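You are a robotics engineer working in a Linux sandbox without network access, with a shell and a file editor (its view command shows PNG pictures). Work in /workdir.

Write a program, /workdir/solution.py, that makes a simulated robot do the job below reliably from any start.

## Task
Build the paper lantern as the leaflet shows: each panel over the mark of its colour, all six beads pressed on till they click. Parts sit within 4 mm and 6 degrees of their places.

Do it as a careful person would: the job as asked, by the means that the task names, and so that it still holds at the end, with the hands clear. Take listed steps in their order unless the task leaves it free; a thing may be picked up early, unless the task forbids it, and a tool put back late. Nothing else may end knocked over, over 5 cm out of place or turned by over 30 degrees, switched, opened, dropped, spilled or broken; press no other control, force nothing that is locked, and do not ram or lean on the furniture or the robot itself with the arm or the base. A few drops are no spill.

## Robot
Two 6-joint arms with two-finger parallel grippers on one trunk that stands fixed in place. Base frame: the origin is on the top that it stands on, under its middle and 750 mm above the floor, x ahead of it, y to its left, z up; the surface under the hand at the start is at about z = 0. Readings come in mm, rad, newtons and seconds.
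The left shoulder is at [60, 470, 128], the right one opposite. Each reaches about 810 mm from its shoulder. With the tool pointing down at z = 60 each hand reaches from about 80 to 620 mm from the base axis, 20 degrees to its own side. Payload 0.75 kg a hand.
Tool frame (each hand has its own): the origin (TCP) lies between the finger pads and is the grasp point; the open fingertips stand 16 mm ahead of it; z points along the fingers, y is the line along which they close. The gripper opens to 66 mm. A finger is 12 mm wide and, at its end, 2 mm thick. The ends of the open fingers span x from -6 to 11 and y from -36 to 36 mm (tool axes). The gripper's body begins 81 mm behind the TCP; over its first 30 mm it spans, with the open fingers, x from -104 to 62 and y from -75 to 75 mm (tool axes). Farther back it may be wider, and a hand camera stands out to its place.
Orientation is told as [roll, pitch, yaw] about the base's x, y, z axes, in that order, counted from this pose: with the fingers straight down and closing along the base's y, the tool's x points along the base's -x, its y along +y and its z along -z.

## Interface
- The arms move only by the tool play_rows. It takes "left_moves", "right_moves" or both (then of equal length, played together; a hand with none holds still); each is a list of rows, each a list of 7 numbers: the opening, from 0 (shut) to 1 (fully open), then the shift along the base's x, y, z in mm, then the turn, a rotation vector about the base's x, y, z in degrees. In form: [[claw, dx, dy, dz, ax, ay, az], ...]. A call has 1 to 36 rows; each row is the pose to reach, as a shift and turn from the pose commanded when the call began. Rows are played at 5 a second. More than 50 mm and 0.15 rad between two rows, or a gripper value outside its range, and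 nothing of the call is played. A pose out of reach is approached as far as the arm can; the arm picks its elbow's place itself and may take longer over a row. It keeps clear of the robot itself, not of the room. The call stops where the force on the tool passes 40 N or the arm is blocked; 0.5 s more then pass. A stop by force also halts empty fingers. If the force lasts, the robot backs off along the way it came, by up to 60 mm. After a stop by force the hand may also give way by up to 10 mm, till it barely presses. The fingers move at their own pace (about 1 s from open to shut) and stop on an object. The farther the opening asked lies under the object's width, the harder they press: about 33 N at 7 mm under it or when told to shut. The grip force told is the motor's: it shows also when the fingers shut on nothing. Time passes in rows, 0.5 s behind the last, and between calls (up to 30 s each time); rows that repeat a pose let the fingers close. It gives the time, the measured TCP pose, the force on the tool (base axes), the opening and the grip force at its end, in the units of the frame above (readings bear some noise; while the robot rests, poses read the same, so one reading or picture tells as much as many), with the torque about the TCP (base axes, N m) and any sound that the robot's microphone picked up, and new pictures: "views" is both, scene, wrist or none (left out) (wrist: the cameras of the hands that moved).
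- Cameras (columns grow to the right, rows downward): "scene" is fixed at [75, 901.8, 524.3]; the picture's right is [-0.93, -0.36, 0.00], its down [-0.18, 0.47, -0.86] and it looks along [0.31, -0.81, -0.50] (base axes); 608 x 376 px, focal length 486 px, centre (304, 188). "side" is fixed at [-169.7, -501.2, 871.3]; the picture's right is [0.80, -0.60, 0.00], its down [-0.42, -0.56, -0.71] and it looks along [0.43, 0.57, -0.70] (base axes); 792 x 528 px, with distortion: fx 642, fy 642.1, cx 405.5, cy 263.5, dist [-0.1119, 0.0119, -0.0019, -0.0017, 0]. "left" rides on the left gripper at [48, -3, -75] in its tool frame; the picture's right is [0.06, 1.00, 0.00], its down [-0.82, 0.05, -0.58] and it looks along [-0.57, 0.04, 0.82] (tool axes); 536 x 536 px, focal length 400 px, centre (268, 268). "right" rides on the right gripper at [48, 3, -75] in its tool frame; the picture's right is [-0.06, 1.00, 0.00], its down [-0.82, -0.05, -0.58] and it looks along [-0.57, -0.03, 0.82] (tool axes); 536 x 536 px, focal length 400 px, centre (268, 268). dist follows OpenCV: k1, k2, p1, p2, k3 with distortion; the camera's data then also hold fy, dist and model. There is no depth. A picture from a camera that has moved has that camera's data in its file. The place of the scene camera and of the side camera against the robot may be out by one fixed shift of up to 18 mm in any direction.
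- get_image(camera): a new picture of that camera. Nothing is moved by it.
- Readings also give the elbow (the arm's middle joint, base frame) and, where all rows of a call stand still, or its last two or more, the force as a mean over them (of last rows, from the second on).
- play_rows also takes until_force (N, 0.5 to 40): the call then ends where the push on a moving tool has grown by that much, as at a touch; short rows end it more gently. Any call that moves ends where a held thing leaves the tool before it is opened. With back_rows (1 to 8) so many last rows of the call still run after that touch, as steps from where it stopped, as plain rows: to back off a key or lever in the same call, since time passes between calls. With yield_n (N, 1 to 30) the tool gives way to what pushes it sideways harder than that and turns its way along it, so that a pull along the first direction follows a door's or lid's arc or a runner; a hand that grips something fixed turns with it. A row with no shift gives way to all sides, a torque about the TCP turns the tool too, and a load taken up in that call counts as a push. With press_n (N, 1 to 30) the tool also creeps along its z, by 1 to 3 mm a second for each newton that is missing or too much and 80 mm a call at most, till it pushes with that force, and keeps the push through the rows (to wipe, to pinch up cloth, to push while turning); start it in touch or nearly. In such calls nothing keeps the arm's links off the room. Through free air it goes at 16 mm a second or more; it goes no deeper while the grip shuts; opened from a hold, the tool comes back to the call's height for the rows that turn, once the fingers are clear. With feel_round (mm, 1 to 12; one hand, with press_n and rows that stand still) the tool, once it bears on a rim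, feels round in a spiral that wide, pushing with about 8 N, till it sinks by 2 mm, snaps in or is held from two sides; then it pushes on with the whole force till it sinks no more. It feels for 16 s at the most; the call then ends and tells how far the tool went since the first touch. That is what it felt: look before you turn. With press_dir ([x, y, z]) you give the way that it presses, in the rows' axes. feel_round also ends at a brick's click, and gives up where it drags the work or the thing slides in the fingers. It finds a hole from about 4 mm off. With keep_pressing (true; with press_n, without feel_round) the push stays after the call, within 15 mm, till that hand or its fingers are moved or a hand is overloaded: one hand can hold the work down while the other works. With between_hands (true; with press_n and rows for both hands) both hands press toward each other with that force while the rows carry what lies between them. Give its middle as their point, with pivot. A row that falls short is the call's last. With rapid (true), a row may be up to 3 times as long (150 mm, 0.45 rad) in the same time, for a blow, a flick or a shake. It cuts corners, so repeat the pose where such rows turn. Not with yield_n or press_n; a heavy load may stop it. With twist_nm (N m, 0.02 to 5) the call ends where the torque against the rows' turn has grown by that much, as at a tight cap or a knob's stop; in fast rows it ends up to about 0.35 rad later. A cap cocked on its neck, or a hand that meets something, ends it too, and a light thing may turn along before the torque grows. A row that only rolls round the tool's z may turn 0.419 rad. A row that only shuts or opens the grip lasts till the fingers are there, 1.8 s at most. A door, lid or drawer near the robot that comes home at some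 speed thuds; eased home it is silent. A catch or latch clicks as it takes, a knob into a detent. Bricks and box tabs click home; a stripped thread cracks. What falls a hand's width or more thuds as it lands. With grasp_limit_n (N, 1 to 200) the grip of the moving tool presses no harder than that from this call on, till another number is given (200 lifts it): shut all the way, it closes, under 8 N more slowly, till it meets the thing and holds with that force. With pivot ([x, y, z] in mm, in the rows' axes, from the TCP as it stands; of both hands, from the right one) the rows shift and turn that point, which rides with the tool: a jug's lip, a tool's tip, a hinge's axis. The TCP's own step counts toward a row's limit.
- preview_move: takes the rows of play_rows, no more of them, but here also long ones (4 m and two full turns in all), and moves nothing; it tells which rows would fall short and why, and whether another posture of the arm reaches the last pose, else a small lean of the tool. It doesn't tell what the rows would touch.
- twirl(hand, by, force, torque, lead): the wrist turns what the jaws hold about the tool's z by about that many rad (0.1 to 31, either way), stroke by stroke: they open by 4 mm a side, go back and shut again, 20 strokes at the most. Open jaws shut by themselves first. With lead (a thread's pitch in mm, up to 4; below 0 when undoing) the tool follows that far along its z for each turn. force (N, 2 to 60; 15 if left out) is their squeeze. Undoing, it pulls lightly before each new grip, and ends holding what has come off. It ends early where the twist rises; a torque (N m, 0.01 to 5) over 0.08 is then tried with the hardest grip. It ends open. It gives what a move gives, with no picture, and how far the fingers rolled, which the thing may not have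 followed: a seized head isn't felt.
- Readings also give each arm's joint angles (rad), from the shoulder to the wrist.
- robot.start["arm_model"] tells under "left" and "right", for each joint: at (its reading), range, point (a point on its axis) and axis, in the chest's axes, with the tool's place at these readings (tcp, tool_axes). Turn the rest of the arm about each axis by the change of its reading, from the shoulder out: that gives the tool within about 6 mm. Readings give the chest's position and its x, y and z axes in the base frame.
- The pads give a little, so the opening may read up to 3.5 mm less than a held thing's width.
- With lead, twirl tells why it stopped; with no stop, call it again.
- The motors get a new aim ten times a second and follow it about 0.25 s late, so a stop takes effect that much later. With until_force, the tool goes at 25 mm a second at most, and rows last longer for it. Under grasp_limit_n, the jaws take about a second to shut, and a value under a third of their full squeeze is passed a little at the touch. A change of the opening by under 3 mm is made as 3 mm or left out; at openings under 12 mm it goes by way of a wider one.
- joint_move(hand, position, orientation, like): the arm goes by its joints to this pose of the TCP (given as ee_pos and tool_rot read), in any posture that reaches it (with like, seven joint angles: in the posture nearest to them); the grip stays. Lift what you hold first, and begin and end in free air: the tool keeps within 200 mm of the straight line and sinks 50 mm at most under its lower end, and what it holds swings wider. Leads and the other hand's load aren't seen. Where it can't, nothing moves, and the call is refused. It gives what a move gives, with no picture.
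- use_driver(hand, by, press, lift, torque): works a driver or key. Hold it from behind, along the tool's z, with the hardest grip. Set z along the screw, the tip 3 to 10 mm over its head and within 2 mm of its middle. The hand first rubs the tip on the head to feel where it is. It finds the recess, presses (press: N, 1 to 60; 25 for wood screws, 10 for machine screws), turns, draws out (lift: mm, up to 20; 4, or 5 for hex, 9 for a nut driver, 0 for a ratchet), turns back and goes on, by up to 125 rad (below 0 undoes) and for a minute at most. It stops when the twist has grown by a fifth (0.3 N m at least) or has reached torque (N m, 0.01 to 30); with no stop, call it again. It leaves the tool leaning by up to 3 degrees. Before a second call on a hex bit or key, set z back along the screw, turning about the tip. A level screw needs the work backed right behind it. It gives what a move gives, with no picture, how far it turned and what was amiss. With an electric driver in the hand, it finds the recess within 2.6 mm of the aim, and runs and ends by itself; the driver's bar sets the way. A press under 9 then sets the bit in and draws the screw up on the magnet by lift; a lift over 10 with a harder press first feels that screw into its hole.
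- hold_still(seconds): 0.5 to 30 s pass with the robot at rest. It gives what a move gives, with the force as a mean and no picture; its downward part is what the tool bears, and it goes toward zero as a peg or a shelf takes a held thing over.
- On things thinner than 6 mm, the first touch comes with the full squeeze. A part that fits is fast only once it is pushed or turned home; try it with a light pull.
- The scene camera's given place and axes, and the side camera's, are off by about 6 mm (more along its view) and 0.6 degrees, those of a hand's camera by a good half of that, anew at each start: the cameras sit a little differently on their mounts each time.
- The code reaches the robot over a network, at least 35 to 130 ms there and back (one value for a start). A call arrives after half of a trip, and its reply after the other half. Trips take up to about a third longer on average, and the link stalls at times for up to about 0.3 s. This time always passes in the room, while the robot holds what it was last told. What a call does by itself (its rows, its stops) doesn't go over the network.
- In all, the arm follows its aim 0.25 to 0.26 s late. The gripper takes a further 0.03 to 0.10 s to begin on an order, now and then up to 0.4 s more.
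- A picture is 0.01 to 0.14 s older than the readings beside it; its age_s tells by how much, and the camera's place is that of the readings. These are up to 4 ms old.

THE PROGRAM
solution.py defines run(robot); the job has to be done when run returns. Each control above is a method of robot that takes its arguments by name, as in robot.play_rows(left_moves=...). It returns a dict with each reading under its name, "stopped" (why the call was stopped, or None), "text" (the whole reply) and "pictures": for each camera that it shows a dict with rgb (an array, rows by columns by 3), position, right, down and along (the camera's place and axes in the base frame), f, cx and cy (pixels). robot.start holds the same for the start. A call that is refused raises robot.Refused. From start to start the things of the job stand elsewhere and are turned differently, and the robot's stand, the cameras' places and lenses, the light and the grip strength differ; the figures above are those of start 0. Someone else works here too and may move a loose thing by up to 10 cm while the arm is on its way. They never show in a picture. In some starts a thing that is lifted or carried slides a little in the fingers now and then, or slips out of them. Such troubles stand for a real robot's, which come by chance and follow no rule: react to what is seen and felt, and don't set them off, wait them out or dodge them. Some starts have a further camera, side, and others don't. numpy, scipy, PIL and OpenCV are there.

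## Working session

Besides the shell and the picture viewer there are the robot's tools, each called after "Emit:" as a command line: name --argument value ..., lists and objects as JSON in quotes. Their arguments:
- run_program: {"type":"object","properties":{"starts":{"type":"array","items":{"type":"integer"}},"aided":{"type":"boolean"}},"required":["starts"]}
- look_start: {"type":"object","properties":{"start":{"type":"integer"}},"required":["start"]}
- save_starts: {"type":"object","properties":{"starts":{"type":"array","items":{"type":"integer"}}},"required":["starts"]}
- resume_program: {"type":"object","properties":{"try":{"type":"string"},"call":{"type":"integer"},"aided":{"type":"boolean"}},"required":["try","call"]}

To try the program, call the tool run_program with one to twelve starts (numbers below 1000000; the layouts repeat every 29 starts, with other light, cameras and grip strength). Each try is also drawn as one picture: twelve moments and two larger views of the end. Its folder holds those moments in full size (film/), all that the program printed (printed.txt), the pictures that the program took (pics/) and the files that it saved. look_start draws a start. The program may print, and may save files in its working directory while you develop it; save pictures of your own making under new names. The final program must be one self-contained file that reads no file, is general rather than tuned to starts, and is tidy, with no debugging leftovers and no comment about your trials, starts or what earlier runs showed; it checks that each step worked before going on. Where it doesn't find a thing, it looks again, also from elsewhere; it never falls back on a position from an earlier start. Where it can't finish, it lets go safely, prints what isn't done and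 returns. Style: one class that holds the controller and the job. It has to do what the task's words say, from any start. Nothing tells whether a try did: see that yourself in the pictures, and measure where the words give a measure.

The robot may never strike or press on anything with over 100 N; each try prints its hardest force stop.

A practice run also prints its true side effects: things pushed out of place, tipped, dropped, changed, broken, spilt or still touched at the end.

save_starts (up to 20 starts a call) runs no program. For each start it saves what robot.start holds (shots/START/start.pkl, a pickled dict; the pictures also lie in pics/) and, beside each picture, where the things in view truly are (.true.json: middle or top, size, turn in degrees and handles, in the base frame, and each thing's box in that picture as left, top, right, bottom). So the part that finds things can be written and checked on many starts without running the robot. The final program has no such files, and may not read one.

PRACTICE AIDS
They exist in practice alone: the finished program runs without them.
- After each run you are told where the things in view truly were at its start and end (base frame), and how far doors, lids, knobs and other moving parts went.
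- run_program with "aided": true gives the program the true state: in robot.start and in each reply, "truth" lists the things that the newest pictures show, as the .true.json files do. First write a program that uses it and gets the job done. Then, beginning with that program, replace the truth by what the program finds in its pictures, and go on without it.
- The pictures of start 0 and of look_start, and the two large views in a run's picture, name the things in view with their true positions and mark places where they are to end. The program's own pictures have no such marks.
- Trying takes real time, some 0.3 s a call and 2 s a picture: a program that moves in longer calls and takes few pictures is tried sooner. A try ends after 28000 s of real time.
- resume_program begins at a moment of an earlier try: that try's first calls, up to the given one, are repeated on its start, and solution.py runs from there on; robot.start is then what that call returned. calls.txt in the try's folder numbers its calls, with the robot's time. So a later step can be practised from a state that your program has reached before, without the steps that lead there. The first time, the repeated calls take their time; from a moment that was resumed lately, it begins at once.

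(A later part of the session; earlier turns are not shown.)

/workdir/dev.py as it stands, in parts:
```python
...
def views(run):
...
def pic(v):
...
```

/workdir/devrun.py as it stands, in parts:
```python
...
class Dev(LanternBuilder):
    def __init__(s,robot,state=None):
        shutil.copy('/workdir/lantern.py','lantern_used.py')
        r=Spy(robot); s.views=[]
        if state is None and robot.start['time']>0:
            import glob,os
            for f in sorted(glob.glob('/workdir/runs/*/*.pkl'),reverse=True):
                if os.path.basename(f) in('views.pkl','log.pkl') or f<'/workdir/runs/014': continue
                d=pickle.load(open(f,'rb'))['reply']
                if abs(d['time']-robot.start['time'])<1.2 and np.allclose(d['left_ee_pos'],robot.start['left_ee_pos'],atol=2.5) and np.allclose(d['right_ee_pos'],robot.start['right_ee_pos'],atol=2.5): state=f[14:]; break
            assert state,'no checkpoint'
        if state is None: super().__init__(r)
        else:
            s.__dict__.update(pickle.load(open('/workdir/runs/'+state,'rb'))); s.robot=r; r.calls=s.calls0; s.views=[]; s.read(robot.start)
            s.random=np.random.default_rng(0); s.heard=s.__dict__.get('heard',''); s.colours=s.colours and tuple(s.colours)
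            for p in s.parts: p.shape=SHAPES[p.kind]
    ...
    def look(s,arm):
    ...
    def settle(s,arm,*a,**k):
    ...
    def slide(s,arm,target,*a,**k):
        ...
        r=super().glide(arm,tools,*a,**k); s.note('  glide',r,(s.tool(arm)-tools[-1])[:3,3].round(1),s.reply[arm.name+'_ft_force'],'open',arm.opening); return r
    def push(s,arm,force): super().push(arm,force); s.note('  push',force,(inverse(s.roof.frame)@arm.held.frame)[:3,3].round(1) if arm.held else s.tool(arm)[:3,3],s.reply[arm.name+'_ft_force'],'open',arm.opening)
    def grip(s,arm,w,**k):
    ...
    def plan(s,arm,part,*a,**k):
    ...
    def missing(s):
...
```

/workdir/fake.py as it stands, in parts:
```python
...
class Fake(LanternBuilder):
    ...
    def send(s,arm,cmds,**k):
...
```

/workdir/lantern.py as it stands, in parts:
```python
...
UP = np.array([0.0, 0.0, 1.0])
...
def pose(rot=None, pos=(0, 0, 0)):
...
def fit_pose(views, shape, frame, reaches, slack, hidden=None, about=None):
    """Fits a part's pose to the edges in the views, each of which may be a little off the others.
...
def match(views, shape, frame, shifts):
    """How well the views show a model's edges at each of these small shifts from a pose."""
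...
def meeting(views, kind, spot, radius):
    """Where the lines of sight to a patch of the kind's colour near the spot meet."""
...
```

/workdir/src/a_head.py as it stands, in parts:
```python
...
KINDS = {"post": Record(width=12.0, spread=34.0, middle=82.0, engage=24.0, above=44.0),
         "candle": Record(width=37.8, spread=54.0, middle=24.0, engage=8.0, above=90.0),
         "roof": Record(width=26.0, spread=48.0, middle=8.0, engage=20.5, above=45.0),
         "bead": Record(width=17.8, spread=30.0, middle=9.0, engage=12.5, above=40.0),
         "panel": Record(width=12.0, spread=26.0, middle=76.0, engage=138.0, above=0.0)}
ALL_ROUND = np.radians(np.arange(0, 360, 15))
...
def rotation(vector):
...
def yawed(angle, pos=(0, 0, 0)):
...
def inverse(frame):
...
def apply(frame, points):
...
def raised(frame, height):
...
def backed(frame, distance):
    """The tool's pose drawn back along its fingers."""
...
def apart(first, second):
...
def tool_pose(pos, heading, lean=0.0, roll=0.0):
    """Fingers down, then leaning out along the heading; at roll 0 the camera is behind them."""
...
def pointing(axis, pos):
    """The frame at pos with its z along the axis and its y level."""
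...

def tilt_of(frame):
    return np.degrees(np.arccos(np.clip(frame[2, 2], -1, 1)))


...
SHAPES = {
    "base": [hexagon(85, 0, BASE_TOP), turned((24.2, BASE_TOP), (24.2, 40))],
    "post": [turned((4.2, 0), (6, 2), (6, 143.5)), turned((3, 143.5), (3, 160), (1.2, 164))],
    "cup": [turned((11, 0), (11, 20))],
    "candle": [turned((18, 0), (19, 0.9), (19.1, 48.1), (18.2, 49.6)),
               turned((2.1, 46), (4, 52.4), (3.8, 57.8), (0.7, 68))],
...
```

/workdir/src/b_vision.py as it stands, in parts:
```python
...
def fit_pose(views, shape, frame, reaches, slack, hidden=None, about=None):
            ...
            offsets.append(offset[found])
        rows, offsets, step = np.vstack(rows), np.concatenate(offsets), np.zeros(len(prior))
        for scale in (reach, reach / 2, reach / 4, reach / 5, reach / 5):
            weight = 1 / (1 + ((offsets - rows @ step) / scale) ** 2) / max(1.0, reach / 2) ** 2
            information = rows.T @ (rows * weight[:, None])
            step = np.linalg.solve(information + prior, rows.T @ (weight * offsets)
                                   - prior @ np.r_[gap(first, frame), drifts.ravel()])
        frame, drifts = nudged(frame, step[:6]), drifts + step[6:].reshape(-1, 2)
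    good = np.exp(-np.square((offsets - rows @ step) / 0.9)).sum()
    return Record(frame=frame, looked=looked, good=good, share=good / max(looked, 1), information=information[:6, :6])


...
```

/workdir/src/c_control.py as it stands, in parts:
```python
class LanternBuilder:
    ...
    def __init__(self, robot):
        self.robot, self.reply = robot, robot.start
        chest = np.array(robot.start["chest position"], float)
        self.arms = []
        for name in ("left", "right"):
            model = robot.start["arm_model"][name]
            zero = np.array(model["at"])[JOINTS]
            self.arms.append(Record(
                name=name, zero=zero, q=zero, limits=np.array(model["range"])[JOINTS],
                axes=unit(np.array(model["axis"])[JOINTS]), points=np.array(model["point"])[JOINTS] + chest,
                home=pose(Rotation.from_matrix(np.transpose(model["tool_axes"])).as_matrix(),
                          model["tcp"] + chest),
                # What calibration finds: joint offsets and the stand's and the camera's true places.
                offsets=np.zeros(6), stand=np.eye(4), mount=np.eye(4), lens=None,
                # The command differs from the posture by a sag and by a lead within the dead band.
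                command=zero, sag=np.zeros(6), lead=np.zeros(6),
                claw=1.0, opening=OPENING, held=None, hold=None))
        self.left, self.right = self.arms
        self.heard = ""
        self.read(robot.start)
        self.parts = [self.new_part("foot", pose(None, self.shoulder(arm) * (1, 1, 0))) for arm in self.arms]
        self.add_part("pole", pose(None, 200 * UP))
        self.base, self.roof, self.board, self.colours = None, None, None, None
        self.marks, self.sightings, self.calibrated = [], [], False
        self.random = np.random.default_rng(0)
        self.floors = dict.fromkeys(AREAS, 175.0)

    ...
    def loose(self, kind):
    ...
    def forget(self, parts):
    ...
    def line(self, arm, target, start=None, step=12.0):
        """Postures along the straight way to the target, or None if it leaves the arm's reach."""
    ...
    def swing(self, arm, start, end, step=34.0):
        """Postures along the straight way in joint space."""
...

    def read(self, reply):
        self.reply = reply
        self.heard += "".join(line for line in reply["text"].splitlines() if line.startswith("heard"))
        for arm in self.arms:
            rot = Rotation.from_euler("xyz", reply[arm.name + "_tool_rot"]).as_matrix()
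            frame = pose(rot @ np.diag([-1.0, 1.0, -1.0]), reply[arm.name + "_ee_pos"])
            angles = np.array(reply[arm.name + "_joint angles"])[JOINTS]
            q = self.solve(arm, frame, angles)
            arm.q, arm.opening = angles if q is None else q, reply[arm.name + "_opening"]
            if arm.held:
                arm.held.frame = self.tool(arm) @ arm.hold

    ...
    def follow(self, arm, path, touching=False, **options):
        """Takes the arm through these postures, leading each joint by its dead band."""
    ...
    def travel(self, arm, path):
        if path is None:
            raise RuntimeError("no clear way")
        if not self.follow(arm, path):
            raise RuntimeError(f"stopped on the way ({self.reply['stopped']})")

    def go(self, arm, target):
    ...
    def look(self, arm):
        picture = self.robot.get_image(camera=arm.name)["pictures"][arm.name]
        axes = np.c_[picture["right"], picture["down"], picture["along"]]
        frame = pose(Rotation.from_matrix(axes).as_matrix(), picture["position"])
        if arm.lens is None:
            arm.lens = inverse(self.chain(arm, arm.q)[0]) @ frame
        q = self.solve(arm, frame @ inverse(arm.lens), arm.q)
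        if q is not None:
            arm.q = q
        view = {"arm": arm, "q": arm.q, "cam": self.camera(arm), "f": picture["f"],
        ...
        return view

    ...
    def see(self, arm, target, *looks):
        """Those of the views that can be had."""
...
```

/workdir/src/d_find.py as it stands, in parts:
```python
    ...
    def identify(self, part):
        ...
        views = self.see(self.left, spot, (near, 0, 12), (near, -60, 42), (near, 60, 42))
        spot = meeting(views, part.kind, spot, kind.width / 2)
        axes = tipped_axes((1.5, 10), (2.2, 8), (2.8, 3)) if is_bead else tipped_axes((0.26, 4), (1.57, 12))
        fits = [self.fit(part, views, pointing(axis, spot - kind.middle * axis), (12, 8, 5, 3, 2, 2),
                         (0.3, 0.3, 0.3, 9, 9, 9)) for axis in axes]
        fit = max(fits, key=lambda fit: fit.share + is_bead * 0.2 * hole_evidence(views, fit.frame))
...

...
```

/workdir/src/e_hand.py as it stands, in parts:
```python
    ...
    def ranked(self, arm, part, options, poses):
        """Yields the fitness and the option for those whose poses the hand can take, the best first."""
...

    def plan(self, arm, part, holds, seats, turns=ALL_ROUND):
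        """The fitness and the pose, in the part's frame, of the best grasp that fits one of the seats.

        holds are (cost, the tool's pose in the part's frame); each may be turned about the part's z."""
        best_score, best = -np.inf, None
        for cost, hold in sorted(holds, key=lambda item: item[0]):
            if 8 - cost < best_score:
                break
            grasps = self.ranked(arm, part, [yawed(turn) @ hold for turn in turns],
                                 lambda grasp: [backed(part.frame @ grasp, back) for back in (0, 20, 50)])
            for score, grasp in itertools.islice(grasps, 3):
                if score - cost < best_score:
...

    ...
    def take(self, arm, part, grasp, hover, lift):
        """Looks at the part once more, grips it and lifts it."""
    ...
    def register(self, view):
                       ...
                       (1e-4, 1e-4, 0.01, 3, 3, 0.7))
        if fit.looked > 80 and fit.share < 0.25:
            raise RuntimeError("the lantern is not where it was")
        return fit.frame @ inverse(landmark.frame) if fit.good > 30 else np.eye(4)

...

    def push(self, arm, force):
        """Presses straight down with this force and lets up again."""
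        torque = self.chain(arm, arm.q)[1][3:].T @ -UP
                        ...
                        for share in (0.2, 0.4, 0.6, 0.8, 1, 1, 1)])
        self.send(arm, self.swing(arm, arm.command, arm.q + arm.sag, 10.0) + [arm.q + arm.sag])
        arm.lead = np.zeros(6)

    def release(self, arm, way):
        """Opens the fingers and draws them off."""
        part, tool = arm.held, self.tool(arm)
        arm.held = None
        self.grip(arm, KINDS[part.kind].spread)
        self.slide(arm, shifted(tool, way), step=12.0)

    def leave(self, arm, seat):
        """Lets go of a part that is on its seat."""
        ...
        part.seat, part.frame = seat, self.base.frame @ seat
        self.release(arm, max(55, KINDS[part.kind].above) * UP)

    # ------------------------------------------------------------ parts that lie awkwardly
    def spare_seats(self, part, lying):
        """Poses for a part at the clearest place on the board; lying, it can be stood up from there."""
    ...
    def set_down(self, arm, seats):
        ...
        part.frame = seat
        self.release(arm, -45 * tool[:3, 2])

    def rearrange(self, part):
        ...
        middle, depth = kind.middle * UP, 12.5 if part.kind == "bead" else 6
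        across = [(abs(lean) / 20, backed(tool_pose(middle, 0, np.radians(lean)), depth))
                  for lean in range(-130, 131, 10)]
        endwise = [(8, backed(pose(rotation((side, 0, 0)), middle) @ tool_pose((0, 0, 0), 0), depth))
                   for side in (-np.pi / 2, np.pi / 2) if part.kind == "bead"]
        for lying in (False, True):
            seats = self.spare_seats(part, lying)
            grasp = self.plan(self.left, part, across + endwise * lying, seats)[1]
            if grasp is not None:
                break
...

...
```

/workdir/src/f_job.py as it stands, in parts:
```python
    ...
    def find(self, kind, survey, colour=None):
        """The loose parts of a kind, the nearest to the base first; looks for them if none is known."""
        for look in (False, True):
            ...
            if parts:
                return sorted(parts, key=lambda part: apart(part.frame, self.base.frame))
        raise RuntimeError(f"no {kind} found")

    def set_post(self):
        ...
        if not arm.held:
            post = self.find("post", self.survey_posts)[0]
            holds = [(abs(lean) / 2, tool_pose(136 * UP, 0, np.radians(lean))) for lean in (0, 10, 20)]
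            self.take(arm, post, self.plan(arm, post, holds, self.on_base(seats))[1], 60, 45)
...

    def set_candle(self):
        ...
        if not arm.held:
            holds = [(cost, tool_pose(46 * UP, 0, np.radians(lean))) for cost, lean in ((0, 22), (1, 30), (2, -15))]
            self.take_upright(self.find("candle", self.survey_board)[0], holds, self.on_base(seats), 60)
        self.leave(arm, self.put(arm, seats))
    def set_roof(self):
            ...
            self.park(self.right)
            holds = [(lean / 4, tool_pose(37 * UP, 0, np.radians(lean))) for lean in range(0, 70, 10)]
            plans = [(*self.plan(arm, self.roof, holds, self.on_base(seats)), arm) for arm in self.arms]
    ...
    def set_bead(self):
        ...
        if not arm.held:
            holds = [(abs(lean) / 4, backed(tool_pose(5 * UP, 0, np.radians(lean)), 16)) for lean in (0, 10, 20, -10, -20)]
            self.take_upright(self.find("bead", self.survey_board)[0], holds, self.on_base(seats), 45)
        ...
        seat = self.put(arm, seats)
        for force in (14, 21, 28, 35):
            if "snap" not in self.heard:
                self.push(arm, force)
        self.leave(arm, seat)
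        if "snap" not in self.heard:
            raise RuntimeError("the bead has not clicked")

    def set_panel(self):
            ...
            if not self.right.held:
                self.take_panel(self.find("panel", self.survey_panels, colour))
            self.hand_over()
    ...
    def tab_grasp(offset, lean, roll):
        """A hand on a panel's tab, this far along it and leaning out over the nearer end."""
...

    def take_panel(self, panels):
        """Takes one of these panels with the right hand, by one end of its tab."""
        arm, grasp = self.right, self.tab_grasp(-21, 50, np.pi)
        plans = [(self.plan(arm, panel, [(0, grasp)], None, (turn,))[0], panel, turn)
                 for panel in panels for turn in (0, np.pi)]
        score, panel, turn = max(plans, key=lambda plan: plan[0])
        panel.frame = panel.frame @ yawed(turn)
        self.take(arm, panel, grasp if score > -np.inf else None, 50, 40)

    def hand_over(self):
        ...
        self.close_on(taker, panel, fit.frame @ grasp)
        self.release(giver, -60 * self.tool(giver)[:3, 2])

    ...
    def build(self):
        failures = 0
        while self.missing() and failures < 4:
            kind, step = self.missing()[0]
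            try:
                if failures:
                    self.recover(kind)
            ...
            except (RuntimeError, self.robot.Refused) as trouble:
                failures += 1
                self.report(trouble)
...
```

View /workdir/v/a.png

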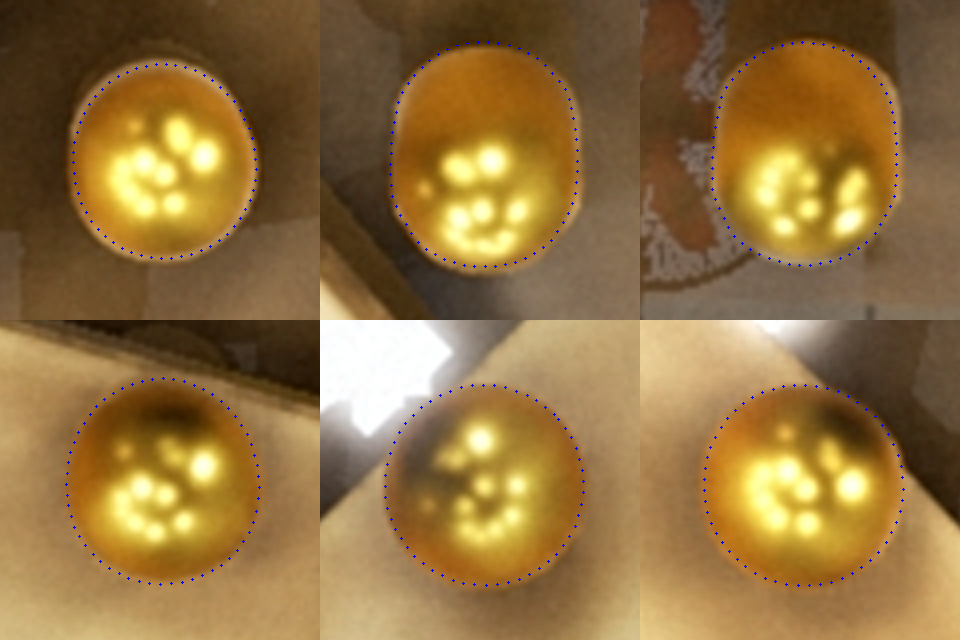

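```bash
cd /workdir; head -3 runs/027_start1/calls.txt | cut -c1-200; awk '{print $2,$3}' runs/027_start1/calls.txt | grep -o "play_rows\|get_image\|preview_move" | sort | uniq -c; grep -o "play_rows\|get_image\|preview_move" runs/027_start1/calls.txt | sort | uniq -c; grep CHECKPOINT runs/027_start1/dbg.txt | tr '\n' ' '; echo; grep -o "settle [0-9.]* in [0-9]*" runs/027_start1/dbg.txt | awk '{n++; s+=$4} END{print n,s}'; sed -n '100,135p' runs/027_start1/dbg.txt | cut -c1-140; cat fake.py t8.py
```

```text
1 1.0 s play_rows
2 1.1 s get_image
3 2.2 s play_rows
    117 get_image
    450 play_rows
    157 preview_move
[0 t0 v0] CHECKPOINT s00 [54 t98 v18] CHECKPOINT s01 [68 t124 v20] CHECKPOINT s02 [82 t151 v22] CHECKPOINT s03 [97 t180 v24] CHECKPOINT s04 [114 t212 v26] CHECKPOINT s05 [128 t240 v28] CHECKPOINT s06 [161 t303 v38] CHECKPOINT s07 [208 t404 v54] CHECKPOINT s08 [238 t457 v59] CHECKPOINT s09 [325 t511 v64] CHECKPOINT s10 [362 t564 v69] CHECKPOINT s11 [385 t613 v74] CHECKPOINT s12 [478 t677 v79] CHECKPOINT s13 [486 t692 v82] CHECKPOINT t486 [541 t774 v93] CHECKPOINT s14 [571 t842 v97] CHECKPOINT s15 [602 t916 v101] CHECKPOINT s16 [631 t981 v105] CHECKPOINT s17 [660 t1050 v109] CHECKPOINT s18 [690 t1120 v113] CHECKPOINT s19 [722 t1191 v117] CHECKPOINT s20 [724 t1198 v117] CHECKPOINT end 
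46 111
[197 t383 v52]   fit base 1 share 0.50 good 258 [-0.  -0.  -0.5] [-0.6  0.7 -0.3]
[197 t383 v52]   fit base 1 share 0.52 good 236 [ 0.  -0.  -0.6] [-0.1  0.3  0.1]
[197 t383 v52]   hold roof 3 share 0.50 good 246 [-0.4  0.2 -0. ] [ 0.6 -0.3  0.3] open 24.6
[199 t387 v52]   settle 0.84 in 2
[200 t388 v52]   slide lag [ 0.8 -1.2 -0.1] [-0.1, -0.6, 0.9] open 24.6
[201 t390 v52]   slide lag [ 1.  -0.9  1.7] [0.0, -1.0, 4.1] open 24.6
[202 t391 v52]   grip left 48.0 -> 47.7 0.0
[208 t404 v54]   fit roof 2 share 0.70 good 413 [-0.  -0.  -0.3] [-0.2  0.2  0.2]
[208 t404 v54] CHECKPOINT s08
EVT 211 None None ['every row is in reach']
EVT 214 None None ['every row is in reach']
[216 t419 v57] identify bead True [248.5 343.9   7.5] tilt 0
EVT 217 None None ['every row is in reach']
[217 t419 v57] plan left bead [249. 344.   8.] score -2.0 lean 0 cpu 1.9
EVT 218 None None ['every row is in reach']
[220 t427 v58]   fit bead 1 share 0.62 good 37 [-0.3 -0.3  0. ] [ 0.2 -0.  -0.1]
[222 t430 v58]   settle 0.41 in 2
[223 t432 v58]   slide lag [ 0.3  1.2 -0.6] [1.1, -0.2, 2.9] open 29.8
[224 t433 v58]   grip left 0 -> 16.3 33.1
[227 t439 v59]   fit roof 1 share 0.55 good 58 [-0. -0.  0.] [ 0.5 -0.   0.2]
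[227 t439 v59]   hold bead 1 share 0.77 good 26 [0.  0.2 0.1] [ 1.5 -0.5 -1.3] open 16.3
[230 t444 v59]   settle 0.58 in 3
[231 t446 v59]   slide lag [ 0.5  1.9 -0.2] [4.6, -8.1, 0.9] open 16.3
[232 t447 v59]   slide lag [1.1 0.9 3.5] [2.1, -5.7, 10.1] open 16.3
[234 t450 v59]   push 14 [-39.3 -67.   10. ] [0.9, -1.2, 0.3] open 16.3
EVT 235 452.4 None ['heard: snap']
[236 t454 v59]   push 21 [-40.8 -62.7   8.7] [2.1, -3.8, 1.7] open 16.0
[237 t455 v59]   grip left 30.0 -> 30.1 0.0
[238 t457 v59] CHECKPOINT s09
EVT 239 None None ['every row is in reach']
EVT 242 None None ['every row is in reach']
EVT 245 None None ["left hand would fall short: row 5, 6, 7, 8, 9, 10, 11, 12, 13, 14, 17, 18 (row 5: the arm would meet the robot's body; s
EVT 246 None None ["left hand would fall short: row 5, 6, 7, 8, 9, 10, 11, 12, 13, 14, 17, 18 (row 5: the arm would meet the robot's body; s
EVT 247 None None ["left hand would fall short: row 5, 6, 7, 8, 9, 10, 11, 12, 13, 14, 17, 18 (row 5: the arm would meet the robot's body; s
EVT 248 None None ["left hand would fall short: row 22 (row 22: the arm would meet the robot's body; short by 23.0 mm and 0.0 rad; no clear 
EVT 249 None None ["left hand would fall short: row 15, 16, 17 (row 15: the arm would meet the robot's body; short by 2.0 mm and 0.07 rad; n
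"""kinematic dry run: perfect arm, no pictures (fits return the belief)"""
from dev import *
from lantern import *
import time, traceback
class Fake(LanternBuilder):
    t=0; heard='snap'
    def note(s,*a): print('  ',*a)
    def send(s,arm,cmds,**k):
        s.t+=len(cmds)+3; arm.command=cmds[-1]; arm.q=cmds[-1]-arm.sag-arm.lead; arm.opening=max(arm.claw*66,s.width(arm))
        if arm.held: arm.held.frame=s.tool(arm)@arm.hold
        return True
    def width(s,arm):
        if arm.claw>0: return 0
        tip=apply(s.tool(arm),(0,0,10)); p=min([p for p in s.parts if p.kind in KINDS],key=lambda p:distance(p.shape,p.frame,tip[None])[0]); return KINDS[p.kind].width-1.5
    def settle(s,arm,target,*a,**k):
        q=s.posture(arm,target,arm.q,spare=0.)
        if q is None: raise RuntimeError('settle out of reach')
        arm.lead=np.zeros(6); s.send(arm,[q+arm.sag]*20); return 0
    def look(s,arm): return {'cam':s.camera(arm),'arm':arm,'q':arm.q,'f':400}
    def fit(s,part,views,frame=None,*a,**k): return Record(frame=part.frame if frame is None else frame,share=.8,good=200,looked=200)
    def push(s,*a): s.heard='snap'
    def allowed(s,arm,path,op):
        S=s.shoulder(arm)
        for q in path:
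            T=s.tool(arm,q); B=apply(T,[(x,y,z) for x,y,z in [(a*39,b*75,-62) for a in(-1,1) for b in (-1,0,1)]+[(0,b*(op/2+25),14) for b in (-1,0,1)]]); r=np.hypot(*(B[:,:2]-S[:2]).T)
            if (r[B[:,2]<100]<100).any(): return False
        return True
    def identify(s,part):
        n=len(s.see(s.left,apply(part.frame,9*UP),(150,0,12),(150,-60,42),(150,60,42)))
        if n<3: print('only',n,'views')
        return True
    def report(s,t): print('TROUBLE',t,' < '.join(reversed([l.split(' in ')[-1].strip() for l in traceback.format_exc().split('\n') if l.startswith('  File')])))
    def sight_base(s,v): return True
    def take(s,arm,p,g,*a):
        if g is None:
            c=apply(p.frame,9*UP); print('no grasp',p.kind,c.round(),'r',round(np.hypot(c[0]-60,c[1]-470)),p.frame[:3,2].round(2),sorted((round(distance(q.shape,q.frame,c[None])[0]),q.kind) for q in s.parts if q is not p)[:4])
        super().take(arm,p,g,*a)
    def rearrange(s,p): t=tilt_of(p.frame); c=time.process_time(); super().rearrange(p); print('rearranged',p.kind,round(t),'->',round(tilt_of(p.frame)),'cpu %.0f'%(time.process_time()-c))
def fake(run,name='end'):
    b=state(run,name); b.__class__=Fake; del b.note
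    for p in b.parts: p.shape=SHAPES[p.kind]
    b.random=np.random.default_rng(0); b.colours=tuple(b.colours)
    return b
def _go(s,arm,target):
    try: LanternBuilder.go(s,arm,target)
    except RuntimeError:
        q=s.posture(arm,target); print('GO FAIL',arm.name,s.tool(arm)[:3,3],target[:3,3],s.clearances(arm,arm.q),q is not None and s.clearances(arm,q),arm.q,q); raise
Fake.go=_go
"""whole-job dry run on a true layout"""
from fake import *
import json,glob
def things(n):
    T={}
    for f in glob.glob(f'/workdir/shots/{n}/pics/*.true.json'):
        for t in json.load(open(f))['things']: T[t['name'],tuple(t['centre'])]=t
    return list(T.values())
class Dry(Fake):
    def T(s,name): return [t for t in s.things if name in t['name']]
    def fr(s,t,h,extra=0):
        F=yawed(np.radians(t['yaw']+extra))@pose(rotation((0,np.radians(t.get('tilt',0)),0))); return shifted(F,np.array(t['centre'])-h*F[:3,2])
    def sight_base(s,v):
        if not s.base: s.base=s.add_part('base',s.fr(s.T('base')[0],20)); s.colours=('red','yellow','green')*2
        return True
    def sight_roof(s,v,m):
        s.roof=s.roof or s.add_part('roof',s.fr(s.T('roof')[0],22)); return True
    def survey_posts(s):
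        for t in s.T('post'): s.add_part('post',s.fr(t,82)); s.add_part('cup',s.fr(t,82))
        s.floors['left']=85.
    def survey_board(s):
        assert not s.board,'second survey'
        c=np.mean([t['centre'] for t in s.T('post')],0); s.board=s.add_part('board',pose(None,(c[0]-100,c[1],0))); s.floors['left']=30.
        s.add_part('candle',s.fr(s.T('candle')[0],34))
        for t in s.T('bead'): s.add_part('bead',s.fr(t,9.5))
        if BEADS: s.forget(s.loose('bead')[1:])
        r=np.random.default_rng(s.n)
        while len(s.loose('bead'))<6:
            p=np.array([r.uniform(190,400),c[1]+r.uniform(-100,100),8]); tilt=r.choice([0,0,0,86,125,154])
            if min(distance(q.shape,q.frame,p[None]+9*UP)[0] for q in s.parts if q is not s.board)>16: s.add_part('bead',s.fr(dict(yaw=r.uniform(0,360),tilt=tilt,centre=p+9.5*UP),9.5))
    def survey_panels(s):
        if not s.loose('panel'):
            for t in s.T('panel'): t['tilt']=0; F=s.fr(t,76,90); s.add_part('panel',F,t['name'].split()[0]); s.add_part('rack',F)
        s.floors['right']=60.
    def start_up(s):
        for a,l in zip(s.arms,LENS): a.lens=l
        super().start_up()
BEADS=0
LENS=[a.lens for a in state('025_start0').arms]
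for n in map(int,sys.argv[1:]):
    st=pickle.load(open(f'/workdir/shots/{n}/start.pkl','rb')); b=Dry(Record(start=st,Refused=KeyboardInterrupt)); b.things=things(n); b.n=n
    c=time.process_time(); print('== layout',n,len(b.T('post')),len(b.T('panel')))
    try: b.build()
    except Exception: print(traceback.format_exc()[-600:])
    print('rows/5',b.t//5,'cpu %.0f'%(time.process_time()-c),flush=True)
```

```bash
cd /workdir; cp -r src src_v2; cat > t10.py <<'E'
from dev import *
import lantern
from lantern import *
import re,glob
for run in ('022_start0','027_start1','027_start2'):
    V=views(run)
    for l in open(f'runs/{run}/dbg.txt'):
        m=re.match(r'\[\d+ t\d+ v(\d+)\] identify candle (\w+) \[(.*)\]',l)
        if m:
            n=int(m[1]); vs=[pic(v) for v in V[n-3:n]]; c=np.array(m[3].split(),float); c[2]=35
            spot=meeting(vs,'candle',c,19); out=[]
            for drop in (-5,0,5,10,15,20,25):
                f=fit_pose(vs,candle_model,pose(None,spot-(24+drop)*UP),(12,8,5,3,2,2),(.3,.3,.3,9,9,9)); out.append('%.0f/%.2f'%(f.frame[2,3],f.share))
            print(run,m[2],m[3],spot.round(),out)
E
python3 t10.py
```

```text
027_start1 True 335.8 548.9   5.7 [338. 556.  22.] ['6/0.78', '6/0.79', '6/0.77', '-2/0.24', '-12/0.16', '-14/0.15', '-18/0.12']
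027_start2 False 218.6 423.6  19.5 [217. 424.  52.] ['30/0.11', '29/0.12', '16/0.21', '9/0.76', '9/0.76', '9/0.79', '9/0.77']
027_start2 False 219.1 423.6  18.9 [220. 425.  47.] ['30/0.14', '18/0.21', '8/0.77', '9/0.80', '9/0.78', '9/0.79', '9/0.79']
027_start2 True 219.3 423.5   8.5 [219. 424.  35.] ['11/0.37', '9/0.73', '9/0.72', '9/0.74', '2/0.25', '-6/0.23', '-10/0.18']
```

```bash
cd /workdir; grep "fit roof 1 \|fit base 1 " runs/027_start1/dbg.txt runs/025_start0/dbg.txt| awk '{printf "%s %s/%s; ", $5,$8,$10}'; echo; grep "hold " runs/027_start1/dbg.txt | cut -d']' -f2- | cut -c1-110; grep -h "push\|snap" runs/027_start1/dbg.txt | cut -c1-90 | head -24
```

```text
base 0.72/89; base 0.70/113; base 0.71/102; base 0.70/168; base 0.75/151; base 0.70/134; base 0.62/91; roof 0.61/151; base 0.00/0; base 0.50/258; base 0.52/236; roof 0.55/58; roof 0.49/41; roof 0.51/36; roof 0.46/34; roof 0.58/44; roof 0.67/62; roof 0.72/115; roof 0.57/28; roof 0.80/114; roof 0.57/157; roof 0.68/77; roof 0.47/83; roof 0.65/74; roof 0.46/84; roof 0.70/63; roof 0.51/45; roof 0.66/47; roof 0.54/91; roof 0.72/183; roof 0.47/51; base 0.00/0; base 0.66/291; base 0.64/244; roof 0.53/59; roof 0.57/49; roof 0.78/133; roof 0.65/210; roof 0.76/119; roof 0.62/77; 
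   hold post 1 share 0.78 good 67 [-0.7 -0.7  0.2] [-0.1 -0.5  0.1] open 10.6
   hold post 1 share 0.70 good 61 [-0.5 -1.   0.1] [-0.4 -0.6  0.3] open 10.6
   hold post 1 share 0.75 good 64 [-0.7 -1.9 -0. ] [ 0.4 -0.7 -0.4] open 10.6
   hold post 1 share 0.75 good 66 [ 0.1 -0.6  0.2] [ 0.6 -0.6 -0.5] open 10.6
   hold post 1 share 0.65 good 56 [-0.4 -0.8  0. ] [ 1.2 -0.5 -3.5] open 10.6
   hold post 1 share 0.79 good 68 [ 0.  -1.4  0. ] [ 0.4 -0.6 -0. ] open 10.6
   hold candle 1 share 0.69 good 74 [ 0.1 -0.4 -0.1] [-0.7 -0.6  0.3] open 36.5
   hold roof 3 share 0.50 good 246 [-0.4  0.2 -0. ] [ 0.6 -0.3  0.3] open 24.6
   hold bead 1 share 0.77 good 26 [0.  0.2 0.1] [ 1.5 -0.5 -1.3] open 16.3
   hold bead 1 share 0.85 good 29 [-0.2 -0.9 -0.1] [ 1.9 -0.6 -1.5] open 16.6
   hold bead 1 share 0.55 good 19 [-0.7  0.2  0. ] [-0.9 -0.6 -0. ] open 15.7
   hold bead 1 share 0.66 good 24 [-0.3 -0.8  0.2] [-4.3 -0.8 -0.1] open 15.4
   hold bead 1 share 0.29 good 11 [ 0.2 -1.5 -0. ] [-0.3 -0.5  1.3] open 16.6
   hold bead 1 share 0.61 good 20 [-0.3 -1.2  0. ] [-1.3 -0.5 -1.7] open 15.4
   hold panel 2 share 0.49 good 136 [ 0.  -0.7 -0.7] [ 0.2 -0.7  0.8] open 10.9
   hold panel 2 share 0.49 good 125 [-0.5 -0.1 -0.4] [-0.4  0.7  2.2] open 10.9
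   hold panel 2 share 0.54 good 86 [ 0.1  0.2 -0.1] [-1.   0.2  1. ] open 10.9
   hold panel 2 share 0.34 good 93 [ 0.1  0.7 -0.4] [ 0.6 -0.3 -0.2] open 10.9
   hold panel 2 share 0.38 good 107 [ 0.   0.4 -0.2] [-2.4  0.7  2.4] open 10.9
   hold panel 2 share 0.41 good 116 [ 0.2 -0.3  0. ] [ 0.  -0.6  0.5] open 10.9
[234 t450 v59]   push 14 [-39.3 -67.   10. ] [0.9, -1.2, 0.3] open 16.3
EVT 235 452.4 None ['heard: snap']
[236 t454 v59]   push 21 [-40.8 -62.7   8.7] [2.1, -3.8, 1.7] open 16.0
EVT 322 506.3 None ['heard: snap']
[323 t508 v64]   push 14 [-84.2   1.6   9.6] [0.9, -0.7, 1.3] open 16.6
EVT 359 559.4 None ['heard: snap']
[360 t561 v69]   push 14 [ 37.4 -69.3   7.9] [-0.5, 0.2, -0.8] open 15.4
EVT 382 608.9 None ['heard: snap']
[383 t610 v74]   push 14 [-43.2  73.9   7.6] [0.2, 1.3, -2.4] open 15.4
[472 t667 v79]   push 14 [78.1  2.1  8.8] [-1.8, 2.5, -2.5] open 16.6
[474 t671 v79]   push 21 [76.7  3.3  8.4] [-2.6, 4.2, -2.2] open 16.6
EVT 475 672.7 None ['heard: snap']
[476 t674 v79]   push 28 [77.1  2.1  6.3] [-1.5, 3.4, -3.6] open 16.6
[535 t764 v93]   push 14 [35.6 71.5 10. ] [-1.4, 2.4, 0.3] open 15.4
[537 t767 v93]   push 21 [33.6 73.3  9.6] [1.2, 1.0, 3.3] open 15.4
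EVT 539 770.6 None ['heard: snap']
[539 t771 v93]   push 28 [34.  74.4  7.8] [1.1, 3.9, -0.9] open 15.0
```

```bash
cd /workdir; python3 - <<'E'
import re
def sub(f,a,b,n=1):
    s=open(f).read(); assert s.count(a)>=1,(f,a); open(f,'w').write(s.replace(a,b) if n==0 else s.replace(a,b,n))
sub('src/b_vision.py',"np.square((offsets - rows @ step) / 0.9)","np.square((offsets - rows @ step) / max(0.9, 0.7 * np.mean(play)))")
sub('src/a_head.py','"bead": Record(width=17.8, spread=30.0','"bead": Record(width=17.8, spread=27.0')
sub('src/a_head.py','''def tilt_of(frame):''','''def all_round(frame):
    """The frame turned to all sides about the z axis that it is given in."""
    return [yawed(turn) @ frame for turn in ALL_ROUND]


def tilt_of(frame):''')
c='src/c_control.py'
sub(c,'''        if not self.follow(arm, path):
            raise RuntimeError(f"stopped on the way ({self.reply['stopped']})")''','''        self.follow(arm, path)
        if self.reply["stopped"] or apart(self.tool(arm), self.tool(arm, path[-1])) > 25:
            raise RuntimeError(f"stopped on the way ({self.reply['stopped']})")''')
sub(c,'''        self.heard += "".join(line for line in reply["text"].splitlines() if line.startswith("heard"))
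''','''        self.listen(reply)
''')
sub(c,'''    def read(self, reply):''','''    def listen(self, reply):
        self.heard += "".join(line for line in reply["text"].splitlines() if line.startswith("heard"))
        return reply

    def read(self, reply):''')
sub(c,'''        picture = self.robot.get_image(camera=arm.name)["pictures"][arm.name]''','''        picture = self.listen(self.robot.get_image(camera=arm.name))["pictures"][arm.name]''')
sub(c,'''        self.marks, self.sightings, self.calibrated = [], [], False''','''        self.marks, self.sightings, self.calibrated, self.failures = [], [], False, 0''')
d='src/d_find.py'
sub(d,'''        fits = [self.fit(part, views, pointing(axis, spot - kind.middle * axis), (12, 8, 5, 3, 2, 2),
                         (0.3, 0.3, 0.3, 9, 9, 9)) for axis in axes]''','''        starts = [pointing(axis, spot - kind.middle * axis) for axis in axes]
        starts += [pointing(axis, spot * (1, 1, 0) + (4 + kind.middle) * UP - kind.middle * axis)
                   for axis in axes if axis[2] > 0.9]
        fits = [self.fit(part, views, start, (12, 8, 5, 3, 2, 2), (0.3, 0.3, 0.3, 9, 9, 9)) for start in starts]''')
sub(d,'''        spot = meeting(views, part.kind, spot, kind.width / 2)''','''        if not views:
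            return False
        spot = meeting(views, part.kind, spot, kind.width / 2)''')
e='src/e_hand.py'
sub(e,'''    def plan(self, arm, part, holds, seats, turns=ALL_ROUND):''','''    def plan(self, arm, part, holds, seats):''')
sub(e,'''        holds are (cost, the tool's pose in the part's frame); each may be turned about the part's z."""
        best_score, best = -np.inf, None
        for cost, hold in sorted(holds, key=lambda item: item[0]):
            if 8 - cost < best_score:
                break
            grasps = self.ranked(arm, part, [yawed(turn) @ hold for turn in turns],
                                 lambda grasp: [backed(part.frame @ grasp, back) for back in (0, 20, 50)])
''','''        holds are pairs of a cost and the grasps that have it."""
        def approach(grasp):
            frames = [backed(part.frame @ grasp, back) for back in (0, 20, 50)]
            return frames + [raised(frames[-1], 50)]

        best_score, best = -np.inf, None
        for cost, grasps in sorted(holds, key=lambda item: item[0]):
            if 8 - cost < best_score:
                break
            grasps = self.ranked(arm, part, grasps, approach)
''')
sub(e,"fit.looked > 80 and fit.share < 0.25","fit.looked > 35 and fit.share < 0.28")
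sub(e,"if fit.good > 30 else","if fit.good > 20 else")
sub(e,'''    def push(self, arm, force):
        """Presses straight down with this force and lets up again."""''','''    def push(self, arm, force, width=None):
        """Presses straight down with this force, sets the fingers to the width if given, and lets up again."""''')
sub(e,'''        self.send(arm, self.swing(arm, arm.command, arm.q + arm.sag, 10.0) + [arm.q + arm.sag])''','''        if width:
            self.grip(arm, width)
        self.send(arm, self.swing(arm, arm.command, arm.q + arm.sag, 10.0) + [arm.q + arm.sag])''')
sub(e,'''        self.release(arm, max(55, KINDS[part.kind].above) * UP)
''','''        if part.kind == "bead":
            self.let_bead_go(arm)
        self.release(arm, part, max(55, KINDS[part.kind].above) * UP)
        self.verify(arm, part)

    def let_bead_go(self, arm):
        """Opens the fingers while they press down, until the bead stays behind when they rise."""
        bead, arm.held = arm.held, None
        for _ in range(4):
            self.push(arm, 12, 24)
            self.grip(arm, 30)
            tool, frame = self.tool(arm), self.fit(bead, [self.look(arm)], None, (14, 8, 4, 2), (0.01, 0.01, 0.01, 5, 5, 1)).frame
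            self.slide(arm, raised(tool, 10), step=5.0)
            view = self.look(arm)
            stayed, came = (self.fit(bead, [view], shift @ frame, (6, 3, 2), (0.01, 0.01, 0.01, 1, 1, 1)).good
                            for shift in (np.eye(4), self.tool(arm) @ inverse(tool)))
            if stayed > came:
                return
            self.slide(arm, tool, step=5.0, touching=True)
            self.grip(arm, 0)
        self.push(arm, 20, 40)

    def verify(self, arm, part):
        """Looks whether a part is on its seat, if need be from two more sides; if not, it is forgotten."""
        views = [self.look(arm)]
        for looks in ((), ((220, -45, 35), (220, 45, 35))):
            views += self.see(arm, apply(part.frame, SHAPES[part.kind][-1][:, 2].max() * UP), *looks)
            fit = self.fit(part, views, None, (10, 6, 3, 2), (0.02, 0.02, 0.02, 3, 3, 2))
            if fit.share > 0.3 and apart(fit.frame, part.frame) < 5:
                return
        self.forget([part])
        raise RuntimeError(f"the {part.kind} is not on its seat")
''')
sub(e,'''    def release(self, arm, way):
        """Opens the fingers and draws them off."""
        part, tool = arm.held, self.tool(arm)
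        arm.held = None
        self.grip(arm, KINDS[part.kind].spread)
''','''    def release(self, arm, part, way):
        """Opens the fingers and draws them off the part."""
        tool, arm.held = self.tool(arm), None
        if arm.opening < KINDS[part.kind].spread - 3:
            self.grip(arm, KINDS[part.kind].spread)
''')
sub(e,"self.release(arm, -45 * tool[:3, 2])","self.release(arm, part, -45 * tool[:3, 2])")
sub(e,'''        across = [(abs(lean) / 20, backed(tool_pose(middle, 0, np.radians(lean)), depth))
                  for lean in range(-130, 131, 10)]
        endwise = [(8, backed(pose(rotation((side, 0, 0)), middle) @ tool_pose((0, 0, 0), 0), depth))
                   for side in (-np.pi / 2, np.pi / 2) if part.kind == "bead"]
        for lying in (False, True):
            seats = self.spare_seats(part, lying)
            grasp = self.plan(self.left, part, across + endwise * lying, seats)[1]
''','''        across = [(abs(lean) / 20, all_round(backed(tool_pose(middle, 0, np.radians(lean)), depth)))
                  for lean in range(-130, 131, 10)]
        as_upright = inverse(part.frame) @ pose(None, apply(part.frame, middle) - middle)
        anyhow = [(8 + cost, [as_upright @ backed(grasp, 2) for grasp in grasps])
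                  for cost, grasps in across if part.kind == "bead" and cost < 3]
        for lying in (False, True):
            seats = self.spare_seats(part, lying)
            grasp = self.plan(self.left, part, across + anyhow * lying, seats)[1]
''')
f='src/f_job.py'
sub(f,'''        """The loose parts of a kind, the nearest to the base first; looks for them if none is known."""''','''        """The loose part of a kind that is nearest to the base, or another after a failure; looks if none is known."""''')
sub(f,'''                return sorted(parts, key=lambda part: apart(part.frame, self.base.frame))''','''                return sorted(parts, key=lambda part: apart(part.frame, self.base.frame))[self.failures // 2 % len(parts)]''')
sub(f,'self.survey_posts)[0]','self.survey_posts)')
sub(f,'self.survey_board)[0]','self.survey_board)',0)
sub(f,"[(abs(lean) / 2, tool_pose(136 * UP, 0, np.radians(lean))) for lean in (0, 10, 20)]","[(lean / 2, all_round(tool_pose(136 * UP, 0, np.radians(lean)))) for lean in (0, 10, 20)]")
sub(f,"[(cost, tool_pose(46 * UP, 0, np.radians(lean))) for cost, lean in ((0, 22), (1, 30), (2, -15))]","[(cost, all_round(tool_pose(46 * UP, 0, np.radians(lean))))\n                     for cost, lean in ((0, 22), (1, 30), (2, -15))]")
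sub(f,"[(lean / 4, tool_pose(37 * UP, 0, np.radians(lean))) for lean in range(0, 70, 10)]","[(lean / 4, all_round(tool_pose(37 * UP, 0, np.radians(lean)))) for lean in range(0, 70, 10)]")
sub(f,"[(abs(lean) / 4, backed(tool_pose(5 * UP, 0, np.radians(lean)), 16)) for lean in (0, 10, 20, -10, -20)]","[(abs(lean) / 4, all_round(backed(tool_pose(5 * UP, 0, np.radians(lean)), 16)))\n                     for lean in (0, 10, 20, -10, -20)]")
sub(f,'''        for force in (14, 21, 28, 35):
            if "snap" not in self.heard:
                self.push(arm, force)
        self.leave(arm, seat)
        if "snap" not in self.heard:
            raise RuntimeError("the bead has not clicked")
''','''        bead, clicked = arm.held, self.press_home(arm, (14, 20, 26, 32))
        self.leave(arm, seat)
        for _ in range(3):
            clicked = clicked or self.thumb(arm, bead)
        if not clicked:
            self.unclicked += 1

    def press_home(self, arm, forces):
        """Presses harder and harder till a click is heard; False if none is."""
        for force in forces:
            if "snap" not in self.heard:
                self.push(arm, force)
        return "snap" in self.heard

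    def thumb(self, arm, bead):
        """Presses on top of a bead with the shut fingertips; whether it has clicked."""
        fit = self.fit(bead, [self.look(arm)], None, (10, 6, 3, 2), (0.01, 0.01, 0.01, 4, 4, 1))
        tool = backed(pose(self.tool(arm)[:3, :3], apply(fit.frame, 19 * UP)), 16)
        self.grip(arm, 0)
        self.settle(arm, raised(tool, 6), -UP, 16 * UP)
        self.slide(arm, raised(tool, -1), step=3.0, touching=True)
        clicked = self.press_home(arm, (20, 30, 38, 46))
        self.slide(arm, raised(tool, 40))
        self.grip(arm, KINDS["bead"].spread)
        return clicked
''')
sub(c,"self.calibrated, self.failures = [], [], False, 0","self.calibrated = [], [], False\n        self.failures, self.unclicked = 0, 0")
sub(f,'''    def take_panel(self, panels):
        """Takes one of these panels with the right hand, by one end of its tab."""
        arm, grasp = self.right, self.tab_grasp(-21, 50, np.pi)
        plans = [(self.plan(arm, panel, [(0, grasp)], None, (turn,))[0], panel, turn)
                 for panel in panels for turn in (0, np.pi)]
        score, panel, turn = max(plans, key=lambda plan: plan[0])
        panel.frame = panel.frame @ yawed(turn)
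        self.take(arm, panel, grasp if score > -np.inf else None, 50, 40)
''','''    def take_panel(self, colour):
        """Takes a panel of this colour with the right hand, by one end of its tab."""
        self.find("panel", self.survey_panels, colour)
        plans = [(*self.plan(self.right, panel, [(abs(lean - 50), [yawed(turn) @ self.tab_grasp(-21, lean, np.pi)])
                                                 for lean in (50, 58, 44)], None), panel, turn)
                 for panel in self.loose("panel") for turn in (0, np.pi) if panel.colour == colour]
        _, grasp, panel, turn = max(plans, key=lambda plan: plan[0])
        panel.frame = panel.frame @ yawed(turn)
        self.take(self.right, panel, None if grasp is None else yawed(turn) @ grasp, 50, 40)
''')
sub(f,'self.take_panel(self.find("panel", self.survey_panels, colour))','self.take_panel(colour)')
sub(f,"self.release(giver, -60","self.release(giver, panel, -60")
sub(f,'''        failures = 0
        while self.missing() and failures < 4:''','''        while self.missing() and self.failures < 6:''')
sub(f,"if failures:","if self.failures:"); sub(f,"                failures = 0","                self.failures = 0"); sub(f,"                failures += 1","                self.failures += 1")
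sub('devrun.py',"def push(s,arm,force): super().push(arm,force);","def push(s,arm,force,*a): super().push(arm,force,*a);")
sub('devrun.py',"s.heard=s.__dict__.get('heard','');","s.heard=s.__dict__.get('heard',''); s.failures=s.__dict__.get('failures',0); s.unclicked=0;")
sub('fake.py',"    def push(s,*a): s.heard='snap'","    def push(s,*a): s.heard='snap'\n    def let_bead_go(s,arm): pass")
E
python3 build.py; (timeout 550 python3 t8.py 12 4 5 > o1.txt 2>&1 &) ; timeout 550 python3 t8.py 23 0 8 > o2.txt 2>&1; sleep 20; cut -c1-220 o1.txt o2.txt
```

```text
== layout 12 6 6
rearranged bead 154 -> 90 cpu 14
rearranged bead 90 -> 0 cpu 4
rearranged bead 86 -> 90 cpu 6
rearranged bead 90 -> 0 cpu 4
The lantern is built.
rows/5 1106 cpu 95
== layout 4 6 6
rearranged bead 125 -> 90 cpu 16
rearranged bead 90 -> 0 cpu 3
rearranged bead 154 -> 90 cpu 14
rearranged bead 90 -> 0 cpu 3
rearranged bead 154 -> 90 cpu 13
rearranged bead 90 -> 0 cpu 4
rearranged bead 154 -> 90 cpu 13
rearranged bead 90 -> 0 cpu 3
rearranged bead 125 -> 90 cpu 9
rearranged bead 90 -> 0 cpu 3
The lantern is built.
rows/5 1405 cpu 152
== layout 23 6 6
rearranged bead 125 -> 90 cpu 15
rearranged bead 90 -> 0 cpu 4
no grasp panel [ 482. -103.   17.] r 712 [0. 0. 1.] [(-9, 'rack'), (37, 'rack'), (54, 'rack'), (66, 'rack')]
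TROUBLE no room to take the panel take < take < take_panel < set_panel < build
The lantern is built.
rows/5 1063 cpu 87
== layout 0 6 6
rearranged bead 86 -> 0 cpu 5
rearranged bead 154 -> 90 cpu 15
rearranged bead 90 -> 0 cpu 7
The lantern is built.
rows/5 1083 cpu 98
== layout 8 6 6
rearranged bead 86 -> 90 cpu 14
rearranged bead 90 -> 0 cpu 4
rearranged bead 124 -> 90 cpu 9
rearranged bead 90 -> 0 cpu 2
The lantern is built.
rows/5 1119 cpu 90
```

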